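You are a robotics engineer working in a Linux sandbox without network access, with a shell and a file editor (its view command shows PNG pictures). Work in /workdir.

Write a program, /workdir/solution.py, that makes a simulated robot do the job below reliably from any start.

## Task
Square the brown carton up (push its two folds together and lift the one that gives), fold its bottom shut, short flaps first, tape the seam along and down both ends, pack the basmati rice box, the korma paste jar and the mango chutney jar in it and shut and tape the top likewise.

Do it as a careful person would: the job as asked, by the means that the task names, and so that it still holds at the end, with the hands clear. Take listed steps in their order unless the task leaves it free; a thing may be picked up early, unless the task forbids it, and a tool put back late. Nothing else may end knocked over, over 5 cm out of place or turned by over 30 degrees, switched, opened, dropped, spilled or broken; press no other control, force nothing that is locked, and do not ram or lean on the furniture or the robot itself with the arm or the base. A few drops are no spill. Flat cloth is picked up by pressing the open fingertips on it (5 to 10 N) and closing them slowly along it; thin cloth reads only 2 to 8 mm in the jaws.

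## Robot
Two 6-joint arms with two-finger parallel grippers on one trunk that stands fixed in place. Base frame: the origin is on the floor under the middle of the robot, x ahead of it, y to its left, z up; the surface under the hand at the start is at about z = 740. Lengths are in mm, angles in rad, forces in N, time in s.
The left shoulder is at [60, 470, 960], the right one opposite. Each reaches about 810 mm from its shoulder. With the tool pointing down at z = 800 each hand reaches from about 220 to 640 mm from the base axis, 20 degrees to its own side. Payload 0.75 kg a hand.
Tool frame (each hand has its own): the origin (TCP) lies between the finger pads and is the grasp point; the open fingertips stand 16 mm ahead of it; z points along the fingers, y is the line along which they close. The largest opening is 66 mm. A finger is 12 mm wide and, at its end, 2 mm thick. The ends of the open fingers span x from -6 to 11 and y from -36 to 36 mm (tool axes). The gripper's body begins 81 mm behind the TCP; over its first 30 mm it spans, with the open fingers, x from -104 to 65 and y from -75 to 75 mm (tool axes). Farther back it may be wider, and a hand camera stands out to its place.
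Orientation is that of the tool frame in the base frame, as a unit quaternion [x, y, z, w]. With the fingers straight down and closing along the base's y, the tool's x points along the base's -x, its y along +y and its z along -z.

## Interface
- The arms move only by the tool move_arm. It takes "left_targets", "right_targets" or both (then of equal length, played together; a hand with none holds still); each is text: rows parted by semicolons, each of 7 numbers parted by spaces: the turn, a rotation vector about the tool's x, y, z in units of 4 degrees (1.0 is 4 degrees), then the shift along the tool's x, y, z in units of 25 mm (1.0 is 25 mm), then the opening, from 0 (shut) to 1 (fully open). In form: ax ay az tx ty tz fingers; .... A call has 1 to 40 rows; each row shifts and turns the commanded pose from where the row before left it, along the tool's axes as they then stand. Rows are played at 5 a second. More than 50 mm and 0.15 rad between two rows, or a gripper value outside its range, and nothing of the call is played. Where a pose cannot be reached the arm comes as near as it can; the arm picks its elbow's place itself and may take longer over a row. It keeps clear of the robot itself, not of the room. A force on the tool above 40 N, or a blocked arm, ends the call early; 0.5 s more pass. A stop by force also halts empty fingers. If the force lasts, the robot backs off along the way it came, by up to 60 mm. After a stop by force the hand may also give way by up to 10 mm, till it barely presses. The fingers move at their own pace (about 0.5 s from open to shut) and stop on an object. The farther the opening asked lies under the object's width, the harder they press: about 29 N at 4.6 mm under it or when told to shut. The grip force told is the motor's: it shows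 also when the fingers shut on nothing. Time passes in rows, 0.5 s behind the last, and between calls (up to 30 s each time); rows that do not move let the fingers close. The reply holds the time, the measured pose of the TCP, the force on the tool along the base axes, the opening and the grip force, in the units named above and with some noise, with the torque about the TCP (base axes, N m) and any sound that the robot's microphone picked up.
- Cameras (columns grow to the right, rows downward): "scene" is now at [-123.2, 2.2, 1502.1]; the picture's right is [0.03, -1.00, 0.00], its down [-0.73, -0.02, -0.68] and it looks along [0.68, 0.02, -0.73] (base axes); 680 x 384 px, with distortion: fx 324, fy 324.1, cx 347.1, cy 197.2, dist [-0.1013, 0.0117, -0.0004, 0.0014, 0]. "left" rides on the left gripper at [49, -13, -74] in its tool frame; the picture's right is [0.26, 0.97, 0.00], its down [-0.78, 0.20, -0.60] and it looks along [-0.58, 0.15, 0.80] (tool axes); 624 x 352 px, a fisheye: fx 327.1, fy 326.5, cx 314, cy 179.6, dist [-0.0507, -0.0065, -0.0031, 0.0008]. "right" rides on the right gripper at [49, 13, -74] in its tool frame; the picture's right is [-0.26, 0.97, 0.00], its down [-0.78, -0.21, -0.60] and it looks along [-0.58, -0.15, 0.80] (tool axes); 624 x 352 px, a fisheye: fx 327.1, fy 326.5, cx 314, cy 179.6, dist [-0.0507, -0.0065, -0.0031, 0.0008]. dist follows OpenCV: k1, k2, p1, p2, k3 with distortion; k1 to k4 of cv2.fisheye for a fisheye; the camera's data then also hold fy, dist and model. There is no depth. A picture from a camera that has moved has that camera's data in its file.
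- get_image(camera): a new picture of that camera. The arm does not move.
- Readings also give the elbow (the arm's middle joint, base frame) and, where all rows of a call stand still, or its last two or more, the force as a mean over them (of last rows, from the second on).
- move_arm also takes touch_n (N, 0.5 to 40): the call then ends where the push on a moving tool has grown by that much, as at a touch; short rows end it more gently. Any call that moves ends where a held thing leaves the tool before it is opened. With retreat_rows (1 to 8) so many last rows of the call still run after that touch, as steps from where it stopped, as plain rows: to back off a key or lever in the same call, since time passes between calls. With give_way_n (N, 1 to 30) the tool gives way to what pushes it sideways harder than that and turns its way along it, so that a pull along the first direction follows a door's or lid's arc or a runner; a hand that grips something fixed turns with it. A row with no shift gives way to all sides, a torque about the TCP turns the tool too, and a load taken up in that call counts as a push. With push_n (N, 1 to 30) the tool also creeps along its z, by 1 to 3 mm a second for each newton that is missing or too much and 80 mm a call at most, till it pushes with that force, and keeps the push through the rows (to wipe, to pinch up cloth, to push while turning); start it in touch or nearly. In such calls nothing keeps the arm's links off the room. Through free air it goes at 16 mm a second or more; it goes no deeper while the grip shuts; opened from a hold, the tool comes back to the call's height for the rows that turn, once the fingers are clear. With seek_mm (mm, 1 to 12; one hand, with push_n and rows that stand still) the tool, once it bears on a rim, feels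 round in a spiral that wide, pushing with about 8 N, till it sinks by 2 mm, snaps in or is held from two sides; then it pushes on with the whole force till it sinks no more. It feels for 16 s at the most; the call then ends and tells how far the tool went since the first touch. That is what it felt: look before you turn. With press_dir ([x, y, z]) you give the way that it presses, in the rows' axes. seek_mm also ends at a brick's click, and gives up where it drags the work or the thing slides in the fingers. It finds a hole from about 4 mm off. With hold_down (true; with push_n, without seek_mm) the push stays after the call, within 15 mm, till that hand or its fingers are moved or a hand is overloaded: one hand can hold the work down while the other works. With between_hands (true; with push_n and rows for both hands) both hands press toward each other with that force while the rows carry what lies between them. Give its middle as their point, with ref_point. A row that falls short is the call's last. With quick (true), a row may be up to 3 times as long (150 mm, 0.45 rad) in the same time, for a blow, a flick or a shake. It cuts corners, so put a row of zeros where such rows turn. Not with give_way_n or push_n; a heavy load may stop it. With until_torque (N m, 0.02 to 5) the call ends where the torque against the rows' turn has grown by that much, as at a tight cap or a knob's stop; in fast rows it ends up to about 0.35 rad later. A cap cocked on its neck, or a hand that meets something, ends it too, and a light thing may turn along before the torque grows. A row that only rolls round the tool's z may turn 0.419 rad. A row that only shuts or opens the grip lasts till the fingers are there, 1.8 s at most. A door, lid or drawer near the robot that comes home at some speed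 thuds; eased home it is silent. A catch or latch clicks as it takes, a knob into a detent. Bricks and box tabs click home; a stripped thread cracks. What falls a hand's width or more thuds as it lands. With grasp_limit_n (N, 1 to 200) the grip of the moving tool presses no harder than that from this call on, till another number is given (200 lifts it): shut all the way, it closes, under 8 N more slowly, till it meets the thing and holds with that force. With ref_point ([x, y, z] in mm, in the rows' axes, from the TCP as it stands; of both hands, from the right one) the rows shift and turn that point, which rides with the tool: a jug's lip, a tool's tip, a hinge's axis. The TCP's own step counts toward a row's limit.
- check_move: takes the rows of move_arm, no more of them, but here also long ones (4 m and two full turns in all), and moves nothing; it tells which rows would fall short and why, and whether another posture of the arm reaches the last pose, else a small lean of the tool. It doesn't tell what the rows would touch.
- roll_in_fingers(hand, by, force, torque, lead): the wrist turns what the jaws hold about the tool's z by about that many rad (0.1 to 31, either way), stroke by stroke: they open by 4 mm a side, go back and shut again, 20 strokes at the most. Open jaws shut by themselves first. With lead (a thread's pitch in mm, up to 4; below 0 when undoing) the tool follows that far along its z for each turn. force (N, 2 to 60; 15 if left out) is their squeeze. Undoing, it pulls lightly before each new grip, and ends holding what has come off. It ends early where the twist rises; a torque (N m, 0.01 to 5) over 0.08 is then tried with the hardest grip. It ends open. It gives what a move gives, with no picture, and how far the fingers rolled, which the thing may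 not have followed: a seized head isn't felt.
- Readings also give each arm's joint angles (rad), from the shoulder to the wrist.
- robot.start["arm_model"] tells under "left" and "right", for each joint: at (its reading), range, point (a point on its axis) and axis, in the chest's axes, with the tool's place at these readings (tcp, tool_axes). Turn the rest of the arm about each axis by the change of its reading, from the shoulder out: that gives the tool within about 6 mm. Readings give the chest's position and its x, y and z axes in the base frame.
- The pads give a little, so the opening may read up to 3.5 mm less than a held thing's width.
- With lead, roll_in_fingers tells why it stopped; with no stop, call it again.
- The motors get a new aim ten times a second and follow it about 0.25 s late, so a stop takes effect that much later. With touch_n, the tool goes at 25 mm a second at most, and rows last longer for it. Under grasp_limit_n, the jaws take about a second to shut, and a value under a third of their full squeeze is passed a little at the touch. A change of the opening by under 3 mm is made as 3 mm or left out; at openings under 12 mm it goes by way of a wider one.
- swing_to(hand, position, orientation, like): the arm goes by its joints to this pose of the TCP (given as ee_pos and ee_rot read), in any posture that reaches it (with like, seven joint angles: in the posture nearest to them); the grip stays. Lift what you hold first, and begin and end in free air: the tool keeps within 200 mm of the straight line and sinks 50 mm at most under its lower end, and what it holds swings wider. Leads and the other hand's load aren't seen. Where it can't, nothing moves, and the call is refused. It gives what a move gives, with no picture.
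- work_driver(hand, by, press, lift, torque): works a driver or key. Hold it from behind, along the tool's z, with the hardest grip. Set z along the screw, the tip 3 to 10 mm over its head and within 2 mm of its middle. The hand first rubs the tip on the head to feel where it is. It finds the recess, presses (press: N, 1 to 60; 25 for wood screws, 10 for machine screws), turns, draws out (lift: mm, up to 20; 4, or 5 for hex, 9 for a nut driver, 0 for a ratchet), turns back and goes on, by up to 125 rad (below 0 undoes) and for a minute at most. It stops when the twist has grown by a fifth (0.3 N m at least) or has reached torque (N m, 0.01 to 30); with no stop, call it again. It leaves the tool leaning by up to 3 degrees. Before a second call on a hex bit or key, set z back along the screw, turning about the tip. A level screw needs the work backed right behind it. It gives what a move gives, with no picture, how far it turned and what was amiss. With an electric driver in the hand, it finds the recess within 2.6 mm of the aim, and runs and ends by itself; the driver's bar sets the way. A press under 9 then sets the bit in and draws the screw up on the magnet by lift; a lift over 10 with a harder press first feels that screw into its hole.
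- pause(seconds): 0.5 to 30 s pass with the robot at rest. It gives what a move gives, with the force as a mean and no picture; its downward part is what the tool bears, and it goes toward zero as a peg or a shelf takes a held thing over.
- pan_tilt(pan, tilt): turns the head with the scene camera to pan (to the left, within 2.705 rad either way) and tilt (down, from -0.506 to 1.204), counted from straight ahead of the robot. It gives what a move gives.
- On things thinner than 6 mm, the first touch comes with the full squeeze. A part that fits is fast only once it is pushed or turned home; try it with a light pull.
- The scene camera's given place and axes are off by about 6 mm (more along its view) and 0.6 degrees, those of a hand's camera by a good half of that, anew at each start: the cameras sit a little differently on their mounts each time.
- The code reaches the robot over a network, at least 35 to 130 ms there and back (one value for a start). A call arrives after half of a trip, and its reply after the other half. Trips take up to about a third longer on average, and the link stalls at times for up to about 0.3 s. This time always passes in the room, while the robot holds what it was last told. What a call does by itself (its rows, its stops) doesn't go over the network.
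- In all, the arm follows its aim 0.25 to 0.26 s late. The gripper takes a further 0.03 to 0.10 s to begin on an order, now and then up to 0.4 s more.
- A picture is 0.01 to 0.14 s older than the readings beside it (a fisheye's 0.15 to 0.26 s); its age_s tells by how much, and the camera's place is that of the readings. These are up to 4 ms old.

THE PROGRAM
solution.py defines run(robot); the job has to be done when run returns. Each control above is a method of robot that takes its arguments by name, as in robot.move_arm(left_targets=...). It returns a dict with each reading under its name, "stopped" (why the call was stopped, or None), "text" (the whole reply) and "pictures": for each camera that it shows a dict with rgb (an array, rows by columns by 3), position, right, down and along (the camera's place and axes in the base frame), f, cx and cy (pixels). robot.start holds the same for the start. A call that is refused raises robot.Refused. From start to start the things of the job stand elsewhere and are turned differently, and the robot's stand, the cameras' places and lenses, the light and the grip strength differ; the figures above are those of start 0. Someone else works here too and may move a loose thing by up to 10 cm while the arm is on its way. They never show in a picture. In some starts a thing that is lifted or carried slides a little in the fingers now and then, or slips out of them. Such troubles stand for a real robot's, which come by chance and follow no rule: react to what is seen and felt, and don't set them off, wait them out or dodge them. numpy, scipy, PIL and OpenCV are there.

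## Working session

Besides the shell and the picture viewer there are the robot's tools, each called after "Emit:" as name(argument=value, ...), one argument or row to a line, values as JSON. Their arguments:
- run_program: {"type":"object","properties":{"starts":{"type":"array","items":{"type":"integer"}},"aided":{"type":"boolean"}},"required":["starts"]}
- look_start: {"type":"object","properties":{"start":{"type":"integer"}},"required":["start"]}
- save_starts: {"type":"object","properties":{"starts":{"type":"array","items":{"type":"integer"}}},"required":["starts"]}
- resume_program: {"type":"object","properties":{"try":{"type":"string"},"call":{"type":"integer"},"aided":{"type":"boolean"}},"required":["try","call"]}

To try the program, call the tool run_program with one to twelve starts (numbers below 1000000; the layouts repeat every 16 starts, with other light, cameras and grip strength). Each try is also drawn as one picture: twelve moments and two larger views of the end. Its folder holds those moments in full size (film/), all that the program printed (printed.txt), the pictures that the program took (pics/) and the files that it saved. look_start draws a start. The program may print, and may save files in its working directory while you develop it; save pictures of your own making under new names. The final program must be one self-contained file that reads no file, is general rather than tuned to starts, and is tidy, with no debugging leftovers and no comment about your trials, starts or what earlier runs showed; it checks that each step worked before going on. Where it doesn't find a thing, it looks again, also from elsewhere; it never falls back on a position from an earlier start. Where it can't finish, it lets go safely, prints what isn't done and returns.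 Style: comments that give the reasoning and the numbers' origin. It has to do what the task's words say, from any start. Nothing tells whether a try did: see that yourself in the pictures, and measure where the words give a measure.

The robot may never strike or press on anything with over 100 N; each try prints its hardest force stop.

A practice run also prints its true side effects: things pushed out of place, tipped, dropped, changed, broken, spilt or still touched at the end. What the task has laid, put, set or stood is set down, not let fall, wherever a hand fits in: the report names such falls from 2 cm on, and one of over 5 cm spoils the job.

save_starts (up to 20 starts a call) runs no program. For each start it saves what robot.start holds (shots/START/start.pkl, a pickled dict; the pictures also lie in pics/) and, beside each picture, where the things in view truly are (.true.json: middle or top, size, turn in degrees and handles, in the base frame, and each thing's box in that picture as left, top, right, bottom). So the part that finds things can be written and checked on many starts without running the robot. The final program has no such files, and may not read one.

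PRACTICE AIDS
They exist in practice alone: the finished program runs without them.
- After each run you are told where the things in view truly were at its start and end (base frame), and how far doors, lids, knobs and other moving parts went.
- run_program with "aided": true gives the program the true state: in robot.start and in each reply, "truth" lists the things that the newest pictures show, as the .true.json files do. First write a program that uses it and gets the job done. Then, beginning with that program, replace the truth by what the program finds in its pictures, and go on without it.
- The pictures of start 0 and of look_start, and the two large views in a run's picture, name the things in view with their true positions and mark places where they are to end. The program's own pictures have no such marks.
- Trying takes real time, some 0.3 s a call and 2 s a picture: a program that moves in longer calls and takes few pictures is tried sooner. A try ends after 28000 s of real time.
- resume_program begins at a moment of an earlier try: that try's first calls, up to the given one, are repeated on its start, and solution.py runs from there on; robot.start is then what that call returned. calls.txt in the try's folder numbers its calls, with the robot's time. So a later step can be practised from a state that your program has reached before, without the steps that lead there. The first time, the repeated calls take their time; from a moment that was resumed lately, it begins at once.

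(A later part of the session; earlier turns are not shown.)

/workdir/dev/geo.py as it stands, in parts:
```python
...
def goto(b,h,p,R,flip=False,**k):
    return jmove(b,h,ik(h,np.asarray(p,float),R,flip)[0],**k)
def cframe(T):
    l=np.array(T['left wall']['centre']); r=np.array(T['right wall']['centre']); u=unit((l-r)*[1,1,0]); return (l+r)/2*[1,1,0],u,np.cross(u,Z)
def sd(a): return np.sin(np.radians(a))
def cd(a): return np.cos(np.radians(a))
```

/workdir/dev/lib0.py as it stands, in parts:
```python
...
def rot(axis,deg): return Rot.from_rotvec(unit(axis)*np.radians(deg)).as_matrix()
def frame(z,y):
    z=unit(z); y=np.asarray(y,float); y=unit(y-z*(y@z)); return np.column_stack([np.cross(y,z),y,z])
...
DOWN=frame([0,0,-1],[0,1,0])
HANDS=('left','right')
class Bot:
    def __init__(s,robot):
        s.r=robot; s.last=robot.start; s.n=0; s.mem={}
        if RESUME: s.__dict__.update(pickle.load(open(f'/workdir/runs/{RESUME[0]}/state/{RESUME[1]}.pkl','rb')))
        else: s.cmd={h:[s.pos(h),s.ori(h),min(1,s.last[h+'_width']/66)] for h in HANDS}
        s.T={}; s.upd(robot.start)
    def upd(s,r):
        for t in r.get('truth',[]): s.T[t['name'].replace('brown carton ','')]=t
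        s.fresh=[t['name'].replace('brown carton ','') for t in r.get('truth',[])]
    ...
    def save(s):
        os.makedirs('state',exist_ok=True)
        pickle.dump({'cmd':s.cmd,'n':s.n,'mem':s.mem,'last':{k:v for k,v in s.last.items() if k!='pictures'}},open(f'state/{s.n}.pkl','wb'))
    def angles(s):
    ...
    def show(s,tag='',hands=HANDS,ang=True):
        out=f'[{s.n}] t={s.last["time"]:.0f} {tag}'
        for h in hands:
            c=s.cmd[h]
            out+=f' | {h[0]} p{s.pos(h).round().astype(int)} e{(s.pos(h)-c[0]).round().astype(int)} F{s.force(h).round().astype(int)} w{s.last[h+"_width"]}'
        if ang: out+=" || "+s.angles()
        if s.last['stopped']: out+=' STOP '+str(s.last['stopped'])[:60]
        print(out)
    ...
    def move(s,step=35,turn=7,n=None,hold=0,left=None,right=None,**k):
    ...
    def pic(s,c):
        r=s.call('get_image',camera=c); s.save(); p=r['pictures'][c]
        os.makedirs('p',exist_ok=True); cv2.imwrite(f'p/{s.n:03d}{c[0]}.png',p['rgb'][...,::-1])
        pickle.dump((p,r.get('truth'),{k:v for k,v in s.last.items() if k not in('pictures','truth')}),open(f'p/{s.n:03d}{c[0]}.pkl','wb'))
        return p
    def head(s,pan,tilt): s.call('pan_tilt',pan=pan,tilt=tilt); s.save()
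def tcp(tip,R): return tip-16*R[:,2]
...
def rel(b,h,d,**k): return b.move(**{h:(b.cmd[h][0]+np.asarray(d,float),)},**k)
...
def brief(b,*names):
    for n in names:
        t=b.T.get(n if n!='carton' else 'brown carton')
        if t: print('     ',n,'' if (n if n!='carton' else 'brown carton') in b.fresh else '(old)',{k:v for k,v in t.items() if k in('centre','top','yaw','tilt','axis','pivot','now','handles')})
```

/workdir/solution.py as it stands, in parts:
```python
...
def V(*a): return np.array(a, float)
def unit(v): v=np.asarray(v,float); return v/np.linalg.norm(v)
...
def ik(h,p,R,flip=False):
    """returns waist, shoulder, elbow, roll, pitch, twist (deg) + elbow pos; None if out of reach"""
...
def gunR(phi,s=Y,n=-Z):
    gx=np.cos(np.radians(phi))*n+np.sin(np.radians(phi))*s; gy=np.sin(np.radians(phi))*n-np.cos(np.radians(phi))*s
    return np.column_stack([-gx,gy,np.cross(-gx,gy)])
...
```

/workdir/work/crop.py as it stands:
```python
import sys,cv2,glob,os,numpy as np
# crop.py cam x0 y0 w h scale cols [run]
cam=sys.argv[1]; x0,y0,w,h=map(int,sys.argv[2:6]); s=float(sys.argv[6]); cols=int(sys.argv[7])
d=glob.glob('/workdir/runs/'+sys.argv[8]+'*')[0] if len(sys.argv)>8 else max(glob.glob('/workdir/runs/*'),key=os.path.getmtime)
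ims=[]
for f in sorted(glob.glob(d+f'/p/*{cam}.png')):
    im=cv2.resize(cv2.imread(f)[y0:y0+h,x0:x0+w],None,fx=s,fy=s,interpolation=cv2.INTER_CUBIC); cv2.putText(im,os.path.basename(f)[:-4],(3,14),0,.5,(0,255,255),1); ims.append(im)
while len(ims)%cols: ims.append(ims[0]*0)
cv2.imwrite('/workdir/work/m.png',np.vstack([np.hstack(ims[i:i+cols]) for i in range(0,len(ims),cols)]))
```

View /workdir/work/m.png

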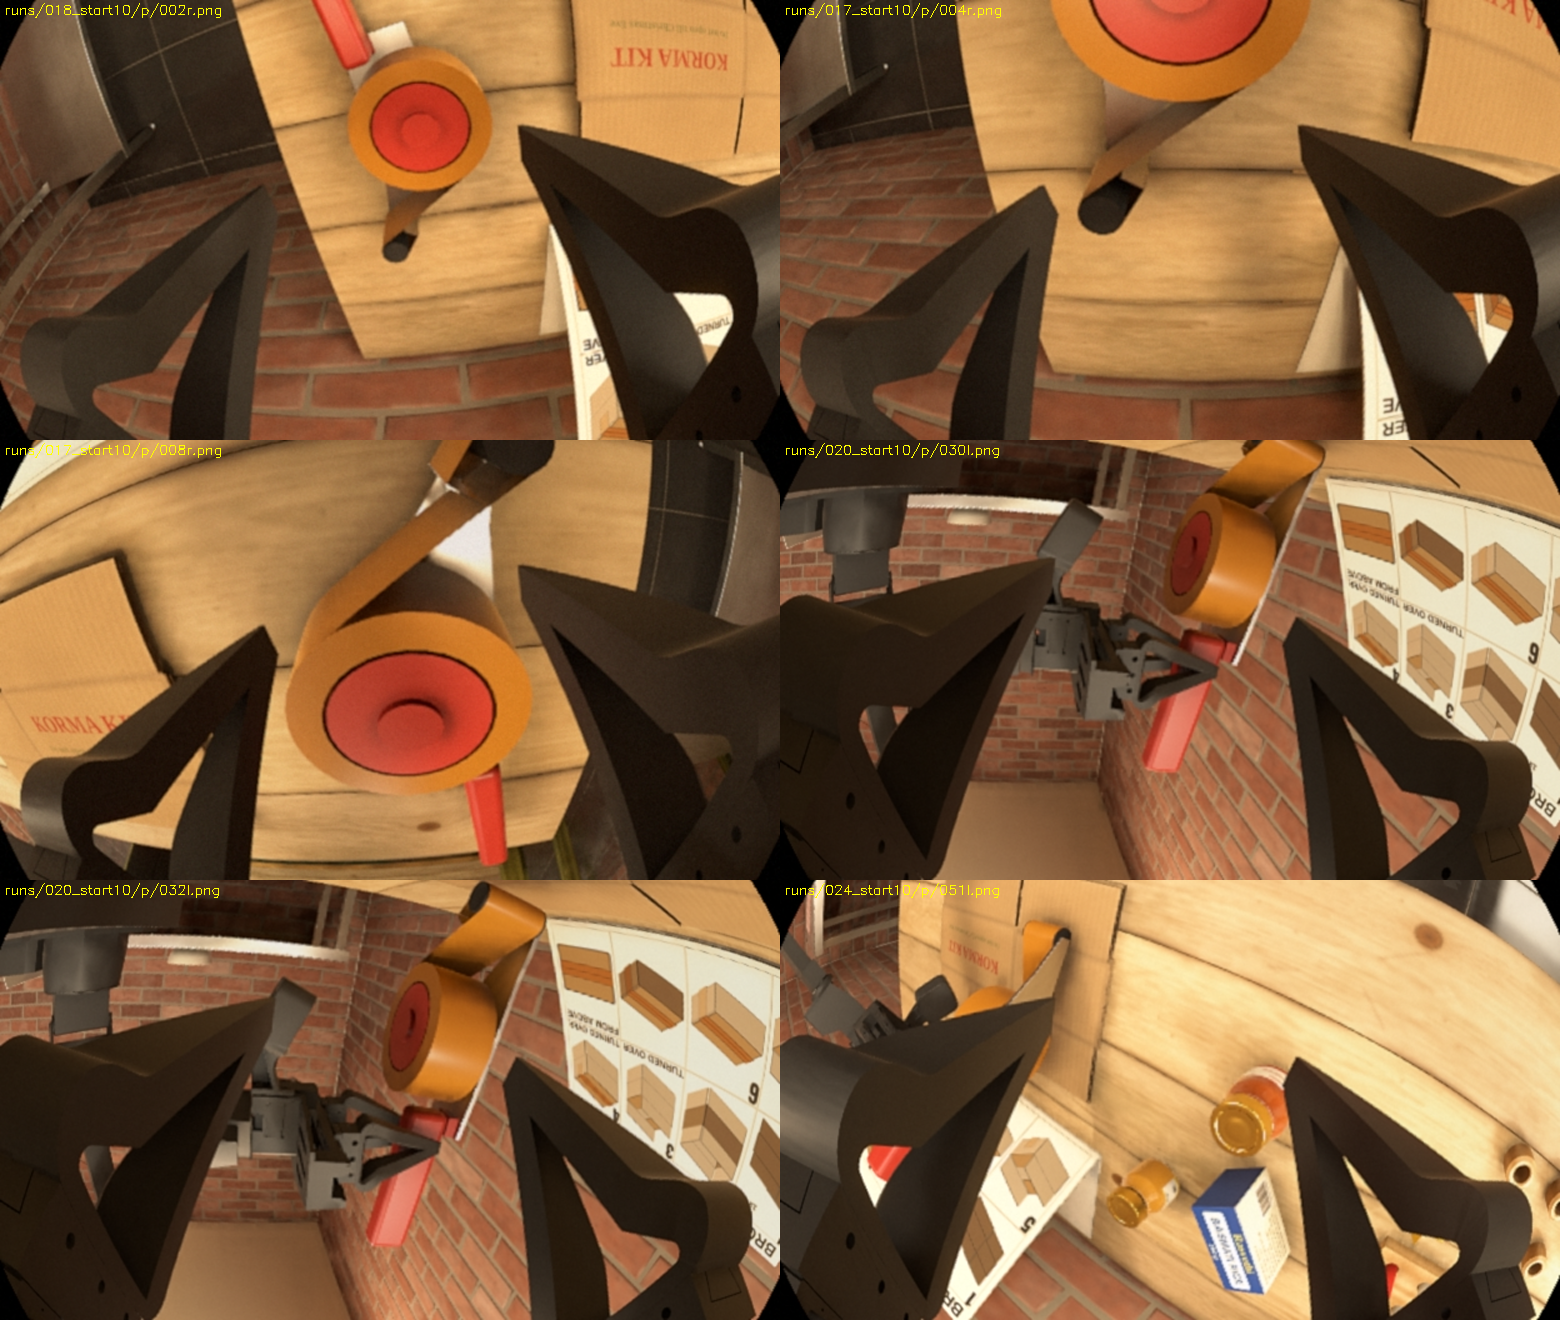

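```bash
cd /workdir; for r in 019 024; do echo == $r; sed -n '/^def run/,/^_run/p' runs/${r}_*/solution.py; head -c 1800 runs/${r}_*/log.txt; done; cat work/u.py; python3 - <<'E'
exec(open('/workdir/work/u.py').read())
RO=V(-185,-45,0)
for name,c,s in (('s=+y',V(326,-30,0),Y),('s=+y,-130',V(330,-130,0),Y),('s=-x',V(400,-60,0),-X),('diag',V(370,-60,0),unit([-1,1,0]))):
  print(name)
  for u,z,phi in ((-126,865,10),(-126,920,0),(-100,933,-10),(0,933,-40),(110,933,-70),(126,865,-70),(126,865,-40)):
    R=gunR(phi,s); p=c+s*u+Z*z-R@RO
    q=ik('right',p,R); q2=ik('right',p,R,True); print('  ',u,z,phi,p,None if q is None else (q[0],q2[0][3:]))
E
```

```text
== 019
def run(robot):
    b=Bot(robot); T=b.T; 
    RO=V(-185,-45,0); R=gunR(0)
    b.move(right=(V(450,-290,830)-R@RO,R),left=([430,-10,850],rot(X,-35)@DOWN,0),turn=5,hold=2); b.show(); b.pic('right'); b.head(-0.3,0.95); b.pic('scene'); brief(b,'red tape gun')
    rel(b,'left',[0,0,-60],step=15); touch(b,'left',[0,0,-60],8); rel(b,'left',[0,0,-4]); b.show('left down')
    rel(b,'right',[0,0,-30],step=10); touch(b,'right',[0,0,-60],8); b.show('roller down'); b.pic('scene'); b.pic('right'); brief(b,'red tape gun')
    rel(b,'right',[0,0,-3]); 
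    for i in range(3):
        rel(b,'right',[0,35,0],step=10,hold=1); b.show(); b.pic('scene'); brief(b,'red tape gun','inside')
    b.pic('right')
    print(b.fresh)
_run=run
def run(robot):
    import sys,traceback
    old=sys.stdout; sys.stdout=open('log.txt','w',buffering=1)
    try: _run(robot)
    except Exception: traceback.print_exc(file=sys.stdout)
    sys.stdout=old
[9] t=20  | l p[431  -7 849] e[ 1  3 -1] F[-8  8  2] w0.0 | r p[ 450 -336 1007] e[ 0 -1 -8] F[  7   7 -12] w21.6 || lw=2
      red tape gun  {'centre': [455.0, -338.0, 965.0], 'yaw': -19.0, 'tilt': 97, 'handles': [[442.0, -317.0, 1057.0]]}
[15] t=25 left down | l p[430  -8 764] e[0 2 4] F[2 0 0] w0.0 | r p[ 450 -336 1005] e[  0  -2 -10] F[ 0  0 -3] w21.6 || lw=2
[17] t=29 roller down | l p[430  -8 767] e[0 2 6] F[-4  5  3] w0.0 | r p[ 451 -337  950] e[ 1 -2  0] F[ 2  2 -7] w21.6 || lw=2 STOP stopped in row 10 (right hand): the force on the tool change
      red tape gun  {'centre': [455.0, -336.0, 905.0], 'yaw': 0.0, 'tilt': 97, 'handles': [[443.0, -318.0, 997.0]]}
[21] t=32  | l p[430  -8 767] e[0 2 7] F[-4  4  2] w0.0 | r p[ 450 -305  950] e[ 0 -5  4] F[-4 -6  4] w21.6 || lw=2
      red tape gun  {'centre': [453.0, -304.0, 906.0], 'yaw': -6.0, 'tilt': 97, 'handles': [[441.0, -285.0, 998.0]]}
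      inside  {'top': [401.0, -57.0, 821.0], 'yaw': -90.0}
[23] t=33  | l p[430  -8 767] e[0 2 6] F[-4  4  3] w0.0 | r p[ 449 -271  950] e[-1 -6  4] F[-5 -6  4] w21.6 || lw=2
      red tape gun  {'centre': [453.0, -271.0, 907.0], 'yaw': -6.0, 'tilt': 97, 'handles': [[440.0, -252.0, 999.0]]}
      inside  {'top': [401.0, -56.0, 821.0], 'yaw': -90.0}
[25] t=35  | l p[430  -8 767] e[0 2 6] F[-5  4  2] w0.0 | r p[ 451 -234  951] e[ 1 -4  4] F[-4 -7  2] w21.6 || lw=2
      red tape gun  {'centre': [453.0, -234.0, 908.0], 'yaw': -9.0, 'tilt': 97, 'handles': [[441.0, -215.0, 1000.0]]}
      inside  {'top': [401.0, -56.0, 820.0], 'yaw': -90.0}
['brown carton', 'basmati rice box', 'inside', 'korma paste jar', 'mango chutney jar', 'left wall', 'left bottom flap', 'red tape gun', 'front bottom flap', 'left top flap', 'front top flap', 'back wall', 'back bottom flap', 'back top flap', 'lid', == 024
def run(robot):
    b=Bot(robot); T=b.T; 
    RO=V(-185,-45,0)
    b.move(left=([400,130,850],frame([0.1,-1,-0.1],[-1,-0.1,0]),1)) if 0 else None
    for i,phi in enumerate((25,38)):
        R0=gunR(phi,-X); R=R0@rot(Y,-5)
        p=V(405,-25,800)-R0@RO
        b.move(right=(p,R),turn=5,hold=1); b.pic('scene'); brief(b,'red tape gun'); b.show()
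        rel(b,'right',[0,0,-45],step=5,hold=3); b.show('down'); brief(b,'red tape gun','inside'); b.pic('scene'); b.pic('left')
        rel(b,'right',[-50,0,0],step=6,hold=1); b.show('drawn'); brief(b,'red tape gun','inside')
        rel(b,'right',[0,0,80],step=10,hold=1); b.show('up'); b.pic('scene'); brief(b,'red tape gun','inside')
_run=run
def run(robot):
    import sys,traceback
    old=sys.stdout; sys.stdout=open('log.txt','w',buffering=1)
    try: _run(robot)
    except Exception: traceback.print_exc(file=sys.stdout)
    sys.stdout=old
      red tape gun  {'centre': [510.0, -18.0, 886.0], 'yaw': -174.0, 'tilt': 88, 'handles': [[530.0, -14.0, 979.0]]}
[48] t=73  | l p[329 260 964] e[-1  0  4] F[2 0 1] w65.9 | r p[524 -26 945] e[ 0 -1 -4] F[-15  -6   0] w21.6 || lw=2
[49] t=76 down | l p[329 260 964] e[-1  0  4] F[2 0 0] w65.9 | r p[526 -25 913] e[ 2  0 10] F[-11  -5   8] w22.3 || lw=2
      red tape gun  {'centre': [503.0, -18.0, 856.0], 'yaw': -175.0, 'tilt': 88, 'handles': [[537.0, -14.0, 945.0]]}
      inside  {'top': [401.0, -55.0, 818.0], 'yaw': -90.0}
[52] t=79 drawn | l p[329 260 964] e[-1  0  4] F[1 1 0] w65.9 | r p[478 -26 902] e[ 4 -1 -2] F[12  6 -4] w23.0 || lw=2
      red tape gun  {'centre': [452.0, -19.0, 847.0], 'yaw': -175.0, 'tilt': 88, 'handles': [[492.0, -15.0, 933.0]]}
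      inside  {'top': [401.0, -55.0, 818.0], 'yaw': -90.0}
[53] t=81 up | l p[329 260 964] e[-1  0  4] F[2 0 1] w65.9 | r p[473 -25 959] e[ -1   0 -25] F[  1   1 -12] w21.6 || lw=2
      red tape gun  {'centre': [456.0, -19.0, 901.0], 'yaw': -172.0, 'tilt': 87, 'handles': [[480.0, -14.0, 993.0]]}
      inside  {'top': [401.0, -55.0, 819.0], 'yaw': -90.0}
      red tape gun  {'centre': [530.0, -19.0, 857.0], 'yaw': -176.0, 'tilt': 88, 'handles': [[570.0, -15.0, 943.0]]}
[56] t=82  | l p[329 260 964] e[-1  0  4] F[1 1 0] w65.9 | r p[554 -27 915] e[ 0 -2 -3] F[-17  -7   0] w21.6 || lw=2
[57] t=86 down | l p[329 260 964] e[-1  0  4] F[2 0 0] w65.9 | r p[558 -23 893] e[ 4  2 20] F[-11  -5  12] w22.0 || lw=2
      red tape gun  {'centre': [529.0, -15.0, 837.0], 'yaw': -176.0, 'tilt': 88, 'handles': [[576.0, -11.0, 920.0]]}
      inside  {'top': [401.0, -55.0, 818.0], 'yaw': -90.0}
[60] t=88 drawn | l p[329 260 964] e[-1  0  4] F[2 0 0] w65.9 | r p[516 -25 892] e[11  0 19] F[13  6  7] w22.0 || lw=2
      red tape gun  {'centimport sys,pickle,glob
RESUME=None
exec(open('/workdir/dev/lib0.py').read()); exec(open('/workdir/dev/geo.py').read())
def load(f):
    p,t,r=pickle.load(open(f,'rb')); return Cam(p),{x['name'].replace('brown carton ',''):x for x in (t or [])},r
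def ortho(c,o,ex,ey,xr,yr,s):
    xs=np.arange(xr[0],xr[1],1/s); ys=np.arange(yr[1],yr[0],-1/s)
    P=o+xs[None,:,None]*ex+ys[:,None,None]*ey; uv=c.proj(P).astype(np.float32)
    im=cv2.remap(c.rgb[...,::-1],uv[...,0],uv[...,1],cv2.INTER_CUBIC).copy()
    return im
def grid(im,xr,yr,s,d=20):
    for x in range(int(np.ceil(xr[0]/d))*d,int(xr[1]),d):
        u=int((x-xr[0])*s); cv2.line(im,(u,0),(u,im.shape[0]),(255,255,0),1) if 0 else None; cv2.putText(im,str(x),(u-10,12),0,.4,(255,255,0),1)
        for y in range(int(np.ceil(yr[0]/d))*d,int(yr[1]),d):
            v=int((yr[1]-y)*s); cv2.circle(im,(u,v),1,(255,255,0),-1); cv2.putText(im,str(y),(2,v+4),0,.4,(255,255,0),1)
    return im
s=+y
   -126 865 10 [ 326.  -232.4 1039.4] (array([  74.4,   -2.7,  140.7, -101.7,   79.6,  -30.9]), array([ 78.3, -79.6, 149.1]))
   -126 920 0 [ 326. -201. 1105.] (array([ 76.2,  -6.9, 129.2, -97.5,  78.3, -57. ]), array([ 82.5, -78.3, 123. ]))
   -100 933 -10 [ 326.  -142.2 1123. ] (array([ 78.6,   1.3, 115.6, -95.2,  79.8, -72.7]), array([ 84.8, -79.8, 107.3]))
   0 933 -40 [ 326.    54.4 1103.6] (array([  82.8,   38.5,   61.9,  -91.3,   82.9, -119.6]), array([ 88.7, -82.9,  60.4]))
   110 933 -70 [ 326.   238.5 1038.6] None
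   126 865 -70 [326.  254.5 970.6] None
   126 865 -40 [ 326.   180.4 1035.6] None
s=+y,-130
   -126 865 10 [ 330.  -332.4 1039.4] (array([  62.9,  -20. ,  158. , -110.8,   72.3,  -28.7]), array([ 69.2, -72.3, 151.3]))
   -126 920 0 [ 330. -301. 1105.] (array([  67.4,  -25.7,  146. , -101.8,   70.6,  -57.7]), array([ 78.2, -70.6, 122.3]))
   -100 933 -10 [ 330.  -242.2 1123. ] (array([ 72.9, -16.2, 134.4, -98.3,  74.9, -70.7]), array([ 81.7, -74.9, 109.3]))
   0 933 -40 [ 330.   -45.6 1103.6] (array([  80.6,   19.2,   94.4,  -93.8,   81.4, -106.1]), array([ 86.2, -81.4,  73.9]))
   110 933 -70 [ 330.   138.5 1038.6] None
   126 865 -70 [330.  154.5 970.6] None
   126 865 -40 [ 330.    80.4 1035.6] (array([  82.7,   48.7,   56.2,  -91.9,   83. , -115. ]), array([ 88.1, -83. ,  65. ]))
s=-x
   -126 865 10 [ 602.4  -60.  1039.4] (array([21.2, 56.8, 39.9, 92.6, 69. , 92.9]), array([-87.4, -69. , -87.1]))
   -126 920 0 [ 571.  -60. 1105.] (array([22.4, 44.7, 50.2, 92. , 67.7, 84.6]), array([-88. , -67.7, -95.4]))
   -100 933 -10 [ 512.2  -60.  1123. ] (array([24.9, 30.9, 71.3, 95.6, 65.7, 66.6]), array([ -84.4,  -65.7, -113.4]))
   0 933 -40 [ 315.6  -60.  1103.6] (array([ 39.5,   2.5, 118.2, 112.8,  56.9,  12.4]), array([ -67.2,  -56.9, -167.6]))
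   110 933 -70 [ 131.5  -60.  1038.6] (array([ 71.2,  -6.6, 145.6, 155.7,  51.6, -54.3]), array([-24.3, -51.6, 125.7]))
   126 865 -70 [115.5 -60.  970.6] (array([ 75.2,   8.4, 149.2, 164.1,  68.4, -64. ]), array([-15.9, -68.4, 116. ]))
   126 865 -40 [ 189.6  -60.  1035.6] (array([ 58.4,  -1.9, 140.8, 140.7,  56. , -15.4]), array([-39.3, -56. , 164.6]))
diag
   -126 865 10 [ 513.1 -203.1 1039.4] (array([ 21.9,  11. , 121.8, 147.9,  47.5,  33. ]), array([ -32.1,  -47.5, -147. ]))
   -126 920 0 [ 490.9 -180.9 1105. ] (array([ 27. ,   1.4, 119.3, 147.6,  35.2,  27.4]), array([ -32.4,  -35.2, -152.6]))
   -100 933 -10 [ 449.3 -139.3 1123. ] (array([ 37.4,  -2.6, 120.2, 163.9,  28.6,   4.2]), array([ -16.1,  -28.6, -175.8]))
   0 933 -40 [ 310.3   -0.3 1103.6] (array([  71.6,    5.1,  114.9, -134.9,   39.2,  -77.9]), array([ 45.1, -39.2, 102.1]))
   110 933 -70 [ 180.2  129.8 1038.6] (array([  92.6,   29.7,   90.8, -114.9,   54.5, -121.4]), array([ 65.1, -54.5,  58.6]))
   126 865 -70 [168.9 141.1 970.6] (array([  93.9,   38.9,   89.2, -118.3,   58.9, -113.9]), array([ 61.7, -58.9,  66.1]))
   126 865 -40 [ 221.2   88.8 1035.6] (array([  87.3,   23.5,  102.3, -122.8,   53.1,  -83. ]), array([ 57.2, -53.1,  97. ]))
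```

```bash
cd /workdir; cat > dev/e.py <<'E'
RO=V(-185,-45,0)
def run(robot):
    b=Bot(robot); T=b.T; b.pic('scene'); c,u,w=cframe(T)
    b.move(**{h:(b.cmd[h][0]+u*(40 if h=='left' else -60)+60*Z,) for h in HANDS})
    goto(b,'right',[420,-450,1000],DOWN); b.move(right=(None,None,1),hold=1); b.pic('right')
    g=T['red tape gun']; Rz=rot(Z,g['yaw']); H=np.array(g['handles'][0]); G=H+Rz@V(45,3,-3)
    b.move(right=(G+100*Z,Rz@DOWN,1)); b.move(right=(G,),step=15,hold=1)
    b.move(right=(None,None,0),hold=4); b.show(); rel(b,'right',[0,0,200],step=20,hold=2); b.show()
    R=frame(-Z*cd(30)-u*sd(30),w)
    if R[:,0]@u>0: R=R@rot(Z,180)
    b.move(left=(tcp(c+u*60+Z*990,R),R,1),hold=1); b.pic('scene')
    b.move(left=(tcp(c+u*60+Z*912,R),R,1),step=8,hold=2); b.show('held'); b.pic('scene'); c,u,w=cframe(T)
    R0=gunR(0,u); R=R0@rot(Y,-7)
    b.move(right=(c-u*170+Z*880-R0@RO,R),turn=5,hold=1); b.show('gun up'); b.pic('scene'); brief(b,'red tape gun','inside'); b.pic('left'); b.pic('right')
E
./mk dev/e.py 033 153
```

```text
(no output)
```

Emit:
resume_program(
  try="033_start10",
  call=153,
  aided=true,
)

```text
start 10: the program ran to its end; ended at 243 s after 17 calls; force stops 0; side effects: kit carton back bottom is still touched; kit carton front bottom is still touched; kit gun is still touched; picture: runs/034_start10/film.png
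truly, at the start (base frame, mm): brown carton middle [445.0, -55.0, 742.0], turned -90.0 degrees; basmati rice box middle [572.0, 280.0, 773.0], turned 40.0 degrees; brown carton inside top [400.0, -55.0, 818.0], turned -90.0 degrees; korma paste jar middle [610.0, 165.0, 773.0], turned 123.0 degrees; mango chutney jar middle [447.0, 241.0, 773.0], turned -113.0 degrees; brown carton left bottom flap middle [360.0, -20.0, 748.0], turned to 0.0 degrees (shut 90.0, open 0.0); brown carton front bottom flap middle [356.0, -55.0, 742.0], turned to 0.0 degrees (shut 90.0, open 0.0); lid middle [447.0, 241.0, 802.0], turned -113.0 degrees; brown carton left wall middle [445.0, -20.0, 748.0], turned to 2.0 degrees (shut 90.0, open 0.0); brown carton back bottom flap middle [356.0, -205.0, 751.0], turned to 0.0 degrees (shut 90.0, open 0.0); brown carton back wall middle [445.0, -205.0, 751.0], turned to 178.0 degrees (shut 90.0, open 0.0); brown carton left top flap middle [530.0, -20.0, 748.0], turned to 0.0 degrees (shut 90.0, open 0.0); brown carton front top flap middle [534.0, -55.0, 742.0], turned to 0.0 degrees (shut 90.0, open 0.0); gold star middle [445.0, 395.0, 777.0], turned -90.0 degrees; brown carton back top flap middle [534.0, -205.0, 751.0], turned to 0.0 degrees (shut 90.0, open 0.0); wooden bead middle [380.0, 456.0, 752.0], turned 90.0 degrees
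truly, at the end (base frame, mm): brown carton middle [250.0, -24.0, 866.0], turned -95.0 degrees; basmati rice box middle [572.0, 280.0, 773.0], turned 40.0 degrees; brown carton inside top [326.0, -30.0, 911.0], turned -95.0 degrees; korma paste jar middle [610.0, 165.0, 773.0], turned 123.0 degrees; mango chutney jar middle [447.0, 241.0, 773.0], turned -113.0 degrees; brown carton left bottom flap middle [330.0, 40.0, 913.0], turned to 89.7 degrees (shut 90.0, open 0.0); red tape gun middle [305.0, -254.0, 1024.0], turned -96.0 degrees; brown carton front bottom flap middle [288.0, -27.0, 917.0], turned to 90.1 degrees (shut 90.0, open 0.0); brown carton back bottom flap middle [364.0, -40.0, 921.0], turned to 84.6 degrees (shut 90.0, open 0.0); brown carton left wall middle [335.0, 78.0, 866.0], turned to 87.4 degrees (shut 90.0, open 0.0); brown carton back wall middle [402.0, -43.0, 866.0], turned to 92.6 degrees (shut 90.0, open 0.0); brown carton right bottom flap middle [321.0, -107.0, 913.0], turned to 90.5 degrees (shut 90.0, open 0.0); brown carton left top flap middle [335.0, 79.0, 782.0], turned to -1.1 degrees (shut 90.0, open 0.0); brown carton front top flap middle [250.0, -24.0, 778.0], turned to 0.1 degrees (shut 90.0, open 0.0); brown carton right wall middle [317.0, -145.0, 866.0], turned to 87.4 degrees (shut 90.0, open 0.0); brown carton right top flap middle [317.0, -144.0, 782.0], turned to 0.9 degrees (shut 90.0, open 0.0)
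truly, parts that move: brown carton left bottom flap turns from 90 (shut) to 0 (open) degrees: 0 at the start, 0 to 90.3 on the way, 89.7 at the end; brown carton front bottom flap turns from 90 (shut) to 0 (open) degrees: 0 at the start, 0 to 90.3 on the way, 90.1 at the end; brown carton left wall turns from 90 (shut) to 0 (open) degrees: 2 at the start, 2 to 91.6 on the way, 87.4 at the end; brown carton back bottom flap turns from 90 (shut) to 0 (open) degrees: 0 at the start, -0.6 to 90.3 on the way, 84.6 at the end; brown carton back wall turns from 90 (shut) to 0 (open) degrees: 178 at the start, 88.4 to 178 on the way, 92.6 at the end; brown carton left top flap turns from 90 (shut) to 0 (open) degrees: 0 at the start, -1.1 to 0 on the way, -1.1 at the end; brown carton front top flap turns from 90 (shut) to 0 (open) degrees: 0 at the start, -3.4 to 1.5 on the way, 0.1 at the end; brown carton back top flap turns from 90 (shut) to 0 (open) degrees: 0 at the start, -0.2 to 4.6 on the way, 1 at the end
```

```bash
cd /workdir; ./last 3 0.85
```

```text
runs/034_start10/
[161] t=227  | l p[ 267   38 1034] e[ -1  -2 -15] F[ 1 -2 -5] w0.0 | r p[ 412 -491  768] e[3 2 2] F[ 3 -1  3] w22.3 || bbf=53 btf=1 fbf=53 lbf=89 ltf=-1 lw=87 rbf=90 rw=87
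[162] t=230  | l p[ 267   38 1034] e[ -1  -2 -15] F[ 1 -2 -6] w0.0 | r p[ 405 -490  954] e[ -4   3 -12] F[  1   0 -11] w21.6 || bbf=53 btf=1 fbf=53 lbf=89 ltf=-1 lw=87 rbf=90 rw=87
[165] t=235 held | l p[335  32 936] e[ 3 -3 10] F[ 1  1 13] w65.2 | r p[ 405 -490  954] e[ -4   3 -12] F[  1   0 -11] w21.6 || bbf=85 btf=1 fbf=90 lbf=90 ltf=-1 lw=87 rbf=90 rw=87
[167] t=242 gun up | l p[335  32 935] e[ 3 -3 10] F[ 1  1 13] w65.5 | r p[ 309 -249 1061] e[ 1 -1 -4] F[ 0  9 -6] w21.6 || bbf=85 btf=1 fbf=90 lbf=90 ltf=-1 lw=87 rbf=90 rw=87
      red tape gun  {'centre': [305.0, -254.0, 1024.0], 'yaw': -96.0, 'tilt': 90, 'handles': [[306.0, -234.0, 1116.0]]}
      inside  {'top': [326.0, -30.0, 911.0], 'yaw': -95.0}
```

View /workdir/work/m.png

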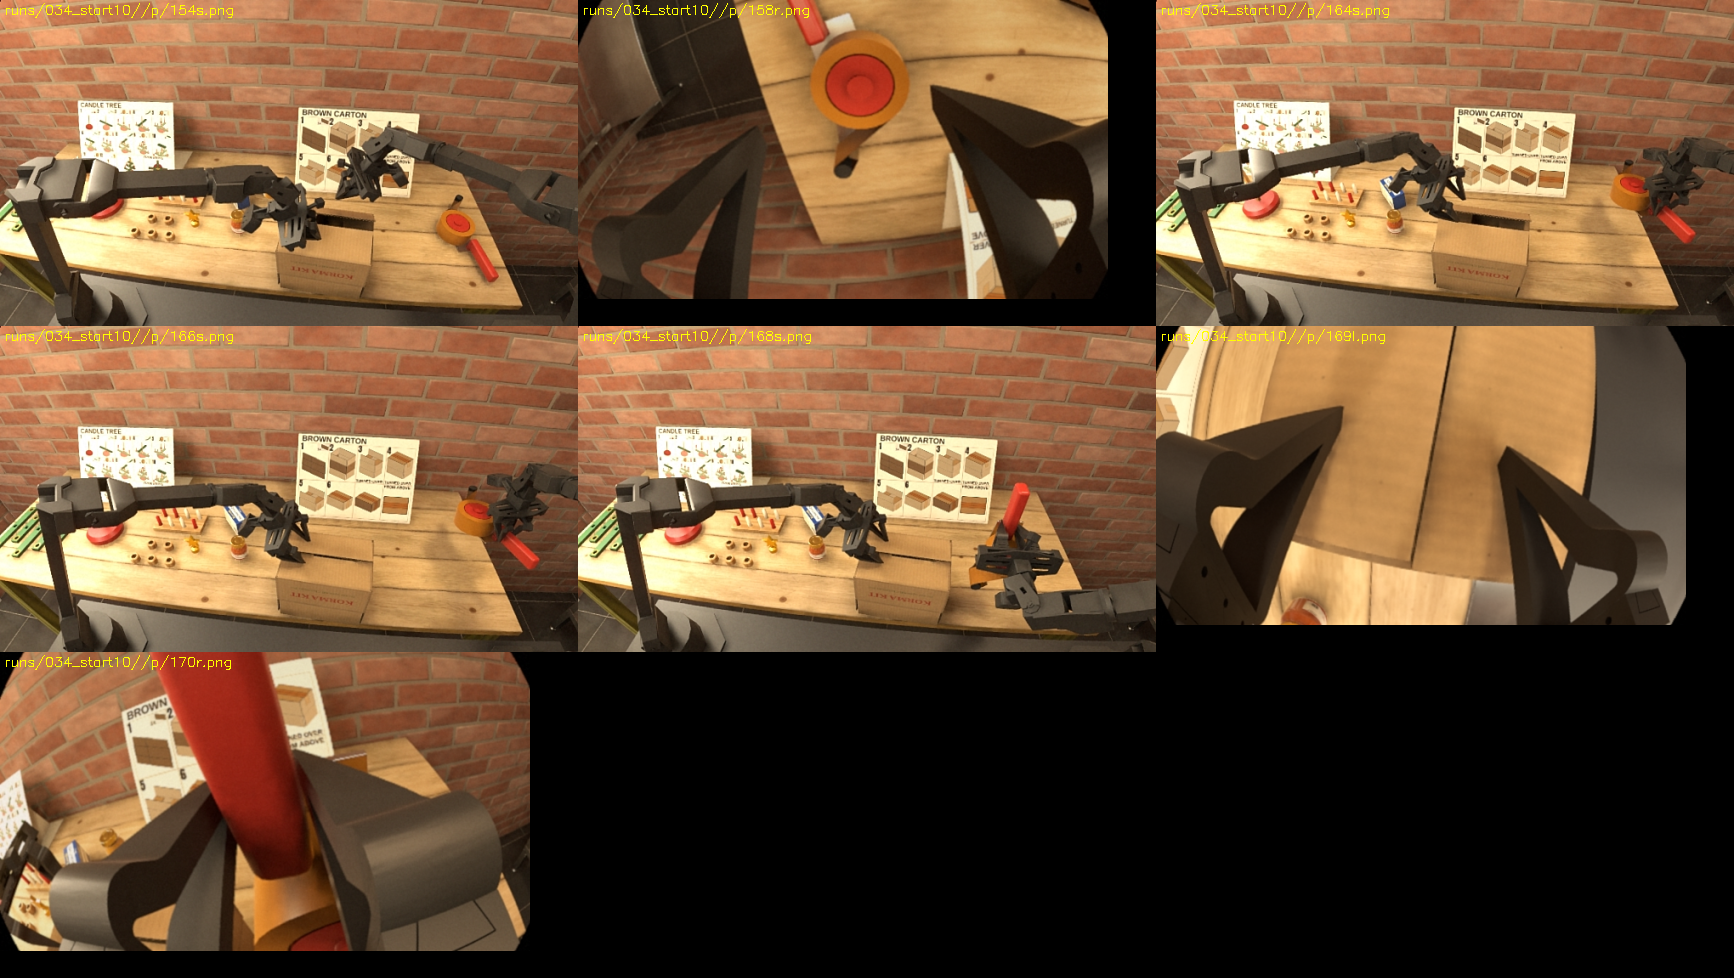

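```bash
cd /workdir; cat > dev/e.py <<'E'
RO=V(-185,-45,0)
def gun(b,c,u,w):
    g=b.T['red tape gun']; C=np.array(g['centre']); H=np.array(g['handles'][0]); d=H-C
    ang=np.degrees(np.arctan2(-(d@u),d[2]))+np.degrees(np.arctan2(17,93))
    gx=-Z*cd(ang)+u*sd(ang); gy=-Z*sd(ang)-u*cd(ang); r=C+138*gx-55*gy-c
    print('      phi %.0f roller u%.0f w%.0f z%.0f'%(ang,r@u,r@w,r[2]),[k for k in b.fresh if 'tape' in k], b.T['inside']['top'],b.T['inside']['yaw'])
def run(robot):
    b=Bot(robot); T=b.T; b.pic('scene'); c,u,w=cframe(T); b.head(-0.25,1.0)
    rel(b,'left',[0,0,-6])
    def go(uu,z,phi=0,**k):
        R0=gunR(phi,u); b.move(right=(c+u*uu+w*6+Z*z-R0@RO,R0@rot(Y,-7)),**k); b.show((uu,z,phi)); gun(b,c,u,w)
    go(-150,862,step=10); b.pic('scene'); gun(b,c,u,w)
    go(-130,862,step=5,hold=1); go(-120,862,step=5,hold=1); go(-112,862,step=5,hold=3); b.pic('scene')
    go(-112,890,step=5); go(-112,915,step=5); b.pic('scene')
    go(-110,935,step=5); go(-100,938,step=5); b.pic('scene')
    go(-80,925,step=5); go(-50,922,step=5);  b.pic('scene'); go(-20,922,step=5); b.pic('scene'); b.pic('left')
    go(-20,960,step=5); b.pic('scene'); b.pic('left')
E
./mk dev/e.py 034 170
```

```text
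(no output)
```

Emit:
resume_program(
  try="034_start10",
  call=170,
  aided=true,
)

```text
start 10: the program ran to its end; ended at 243 s after 1 calls; force stops 0; side effects: kit carton back bottom is still touched; kit carton front bottom is still touched; kit gun is still touched; picture: runs/035_start10/film.png
truly, at the start (base frame, mm): brown carton middle [445.0, -55.0, 742.0], turned -90.0 degrees; basmati rice box middle [572.0, 280.0, 773.0], turned 40.0 degrees; brown carton inside top [400.0, -55.0, 818.0], turned -90.0 degrees; korma paste jar middle [610.0, 165.0, 773.0], turned 123.0 degrees; mango chutney jar middle [447.0, 241.0, 773.0], turned -113.0 degrees; brown carton left bottom flap middle [360.0, -20.0, 748.0], turned to 0.0 degrees (shut 90.0, open 0.0); brown carton front bottom flap middle [356.0, -55.0, 742.0], turned to 0.0 degrees (shut 90.0, open 0.0); lid middle [447.0, 241.0, 802.0], turned -113.0 degrees; brown carton left wall middle [445.0, -20.0, 748.0], turned to 2.0 degrees (shut 90.0, open 0.0); brown carton back bottom flap middle [356.0, -205.0, 751.0], turned to 0.0 degrees (shut 90.0, open 0.0); brown carton back wall middle [445.0, -205.0, 751.0], turned to 178.0 degrees (shut 90.0, open 0.0); brown carton left top flap middle [530.0, -20.0, 748.0], turned to 0.0 degrees (shut 90.0, open 0.0); brown carton front top flap middle [534.0, -55.0, 742.0], turned to 0.0 degrees (shut 90.0, open 0.0); gold star middle [445.0, 395.0, 777.0], turned -90.0 degrees; brown carton back top flap middle [534.0, -205.0, 751.0], turned to 0.0 degrees (shut 90.0, open 0.0); wooden bead middle [380.0, 456.0, 752.0], turned 90.0 degrees
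truly, at the end (base frame, mm): brown carton middle [250.0, -24.0, 866.0], turned -95.0 degrees; basmati rice box middle [572.0, 280.0, 773.0], turned 40.0 degrees; brown carton inside top [326.0, -30.0, 911.0], turned -95.0 degrees; korma paste jar middle [610.0, 165.0, 773.0], turned 123.0 degrees; mango chutney jar middle [447.0, 241.0, 773.0], turned -113.0 degrees; brown carton left bottom flap middle [330.0, 40.0, 913.0], turned to 89.7 degrees (shut 90.0, open 0.0); red tape gun middle [305.0, -254.0, 1024.0], turned -96.0 degrees; brown carton front bottom flap middle [288.0, -27.0, 917.0], turned to 90.1 degrees (shut 90.0, open 0.0); brown carton back bottom flap middle [364.0, -40.0, 921.0], turned to 84.6 degrees (shut 90.0, open 0.0); brown carton back wall middle [402.0, -43.0, 866.0], turned to 92.6 degrees (shut 90.0, open 0.0); brown carton right bottom flap middle [321.0, -107.0, 913.0], turned to 90.5 degrees (shut 90.0, open 0.0); brown carton left top flap middle [335.0, 79.0, 782.0], turned to -1.1 degrees (shut 90.0, open 0.0); brown carton back top flap middle [401.0, -43.0, 778.0], turned to 1.0 degrees (shut 90.0, open 0.0); brown carton front top flap middle [250.0, -24.0, 778.0], turned to 0.1 degrees (shut 90.0, open 0.0); brown carton right wall middle [317.0, -145.0, 866.0], turned to 87.4 degrees (shut 90.0, open 0.0); brown carton right top flap middle [317.0, -144.0, 782.0], turned to 0.9 degrees (shut 90.0, open 0.0)
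truly, parts that move: brown carton left bottom flap turns from 90 (shut) to 0 (open) degrees: 0 at the start, 0 to 89.7 on the way, 89.7 at the end; brown carton front bottom flap turns from 90 (shut) to 0 (open) degrees: 0 at the start, 0 to 90.1 on the way, 90.1 at the end; brown carton left wall turns from 90 (shut) to 0 (open) degrees: 2 at the start, 2 to 87.4 on the way, 87.4 at the end; brown carton back bottom flap turns from 90 (shut) to 0 (open) degrees: 0 at the start, 0 to 84.6 on the way, 84.6 at the end; brown carton back wall turns from 90 (shut) to 0 (open) degrees: 178 at the start, 92.6 to 178 on the way, 92.6 at the end; brown carton left top flap turns from 90 (shut) to 0 (open) degrees: 0 at the start, -1.1 to 0 on the way, -1.1 at the end; brown carton front top flap turns from 90 (shut) to 0 (open) degrees: 0 at the start, 0 to 0.1 on the way, 0.1 at the end; brown carton back top flap turns from 90 (shut) to 0 (open) degrees: 0 at the start, 0 to 1 on the way, 1 at the end
```

```bash
cd /workdir; ./last 3 0.85;  python3 work/crop.py s 220 80 260 230 1.7 4
```

```text
runs/035_start10/
Traceback (most recent call last):
  File "solution.py", line 207, in run
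    try: _run(robot)
         ~~~~^^^^^^^
  File "solution.py", line 193, in run
    b=Bot(robot); T=b.T; b.pic('scene'); c,u,w=cframe(T); b.head(-0.25,1.0)
                                               ~~~~~~^^^
  File "solution.py", line 183, in cframe
    l=np.array(T['left wall']['centre']); r=np.array(T['right wall']['centre']); u=unit((l-r)*[1,1,0]); return (l+r)/2*[1,1,0],u,np.cross(u,Z)
               ~^^^^^^^^^^^^^
KeyError: 'left wall'
```

View /workdir/work/m.png

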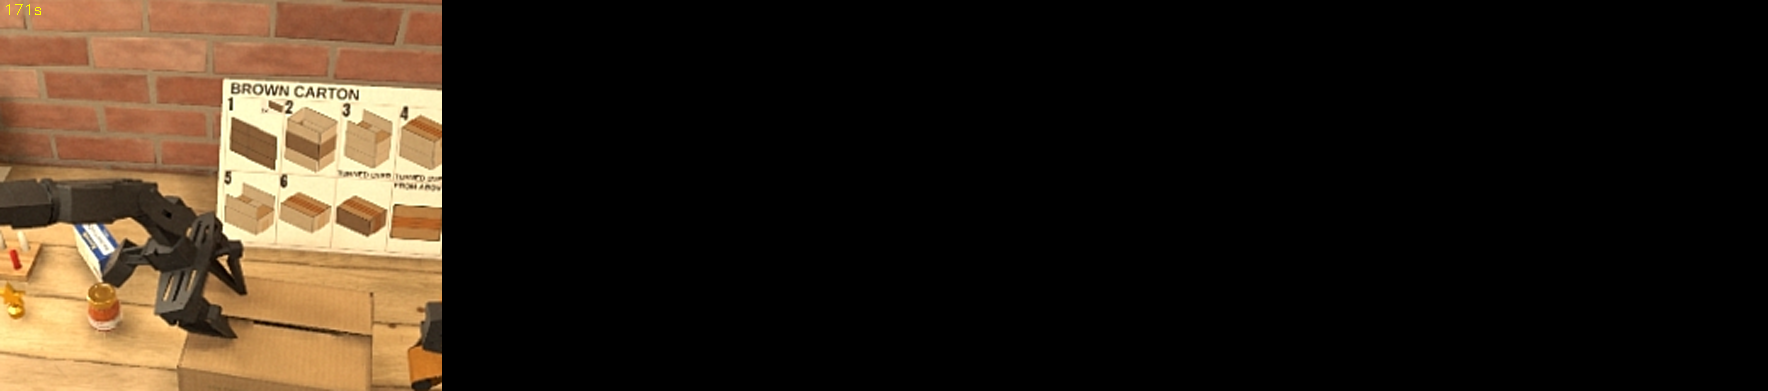

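```bash
cd /workdir; python3 - <<'E'
s=open('dev/lib0.py').read()
s=s.replace("        s.T={}; s.upd(robot.start)","        s.T=getattr(s,'T',{}); s.upd(robot.start)").replace("'mem':s.mem,","'mem':s.mem,'T':s.T,")
open('dev/lib0.py','w').write(s)
s=open('dev/geo.py').read()
s+='''def iframe(T):
    t=T['inside']; u=V(cd(t['yaw']),sd(t['yaw']),0); u*=np.sign(u[1]); return np.array(t['top'])*[1,1,0],u,np.cross(u,Z)
'''
open('dev/geo.py','w').write(s)
E
sed -i 's/cframe(T)/iframe(T)/' dev/e.py; ./mk dev/e.py 034 170
```

```text
(no output)
```

Emit:
resume_program(
  try="034_start10",
  call=170,
  aided=true,
)

```text
start 10: the program ran to its end; ended at 265 s after 24 calls; force stops 0; side effects: kit carton front bottom is still touched; kit gun is still touched; picture: runs/036_start10/film.png
truly, at the start (base frame, mm): brown carton middle [445.0, -55.0, 742.0], turned -90.0 degrees; basmati rice box middle [572.0, 280.0, 773.0], turned 40.0 degrees; brown carton inside top [400.0, -55.0, 818.0], turned -90.0 degrees; korma paste jar middle [610.0, 165.0, 773.0], turned 123.0 degrees; mango chutney jar middle [447.0, 241.0, 773.0], turned -113.0 degrees; brown carton left bottom flap middle [360.0, -20.0, 748.0], turned to 0.0 degrees (shut 90.0, open 0.0); brown carton front bottom flap middle [356.0, -55.0, 742.0], turned to 0.0 degrees (shut 90.0, open 0.0); lid middle [447.0, 241.0, 802.0], turned -113.0 degrees; brown carton left wall middle [445.0, -20.0, 748.0], turned to 2.0 degrees (shut 90.0, open 0.0); brown carton back bottom flap middle [356.0, -205.0, 751.0], turned to 0.0 degrees (shut 90.0, open 0.0); brown carton back wall middle [445.0, -205.0, 751.0], turned to 178.0 degrees (shut 90.0, open 0.0); brown carton left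 top flap middle [530.0, -20.0, 748.0], turned to 0.0 degrees (shut 90.0, open 0.0); brown carton front top flap middle [534.0, -55.0, 742.0], turned to 0.0 degrees (shut 90.0, open 0.0); gold star middle [445.0, 395.0, 777.0], turned -90.0 degrees; brown carton back top flap middle [534.0, -205.0, 751.0], turned to 0.0 degrees (shut 90.0, open 0.0); wooden bead middle [380.0, 456.0, 752.0], turned 90.0 degrees
truly, at the end (base frame, mm): brown carton middle [252.0, -25.0, 866.0], turned -95.0 degrees; basmati rice box middle [572.0, 280.0, 773.0], turned 40.0 degrees; brown carton inside top [328.0, -31.0, 911.0], turned -95.0 degrees; mango chutney jar middle [447.0, 241.0, 773.0], turned -113.0 degrees; brown carton left bottom flap middle [332.0, 40.0, 913.0], turned to 90.0 degrees (shut 90.0, open 0.0); red tape gun middle [319.0, -102.0, 1094.0], turned -87.0 degrees; brown carton front bottom flap middle [290.0, -28.0, 917.0], turned to 90.3 degrees (shut 90.0, open 0.0); brown carton back bottom flap middle [366.0, -40.0, 917.0], turned to 89.9 degrees (shut 90.0, open 0.0); brown carton left wall middle [337.0, 78.0, 866.0], turned to 87.7 degrees (shut 90.0, open 0.0); brown carton back wall middle [404.0, -43.0, 866.0], turned to 92.3 degrees (shut 90.0, open 0.0); brown carton front top flap middle [251.0, -25.0, 778.0], turned to -1.2 degrees (shut 90.0, open 0.0); brown carton right top flap middle [319.0, -145.0, 782.0], turned to 0.9 degrees (shut 90.0, open 0.0); lid middle [447.0, 241.0, 802.0], turned -113.0 degrees; gold star middle [445.0, 395.0, 777.0], turned -90.0 degrees; carton leaflet middle [732.0, -130.0, 873.0], turned -90.0 degrees
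truly, parts that move: brown carton left bottom flap turns from 90 (shut) to 0 (open) degrees: 0 at the start, 0 to 90 on the way, 90 at the end; brown carton front bottom flap turns from 90 (shut) to 0 (open) degrees: 0 at the start, 0 to 90.3 on the way, 90.3 at the end; brown carton left wall turns from 90 (shut) to 0 (open) degrees: 2 at the start, 2 to 87.7 on the way, 87.7 at the end; brown carton back bottom flap turns from 90 (shut) to 0 (open) degrees: 0 at the start, 0 to 89.9 on the way, 89.9 at the end; brown carton back wall turns from 90 (shut) to 0 (open) degrees: 178 at the start, 92.3 to 178 on the way, 92.3 at the end; brown carton left top flap turns from 90 (shut) to 0 (open) degrees: 0 at the start, -1.1 to 0 on the way, -1.1 at the end; brown carton front top flap turns from 90 (shut) to 0 (open) degrees: 0 at the start, -1.2 to 0.1 on the way, -1.2 at the end; brown carton back top flap turns from 90 (shut) to 0 (open) degrees: 0 at the start, 0 to 0 on the way, 0 at the end
```

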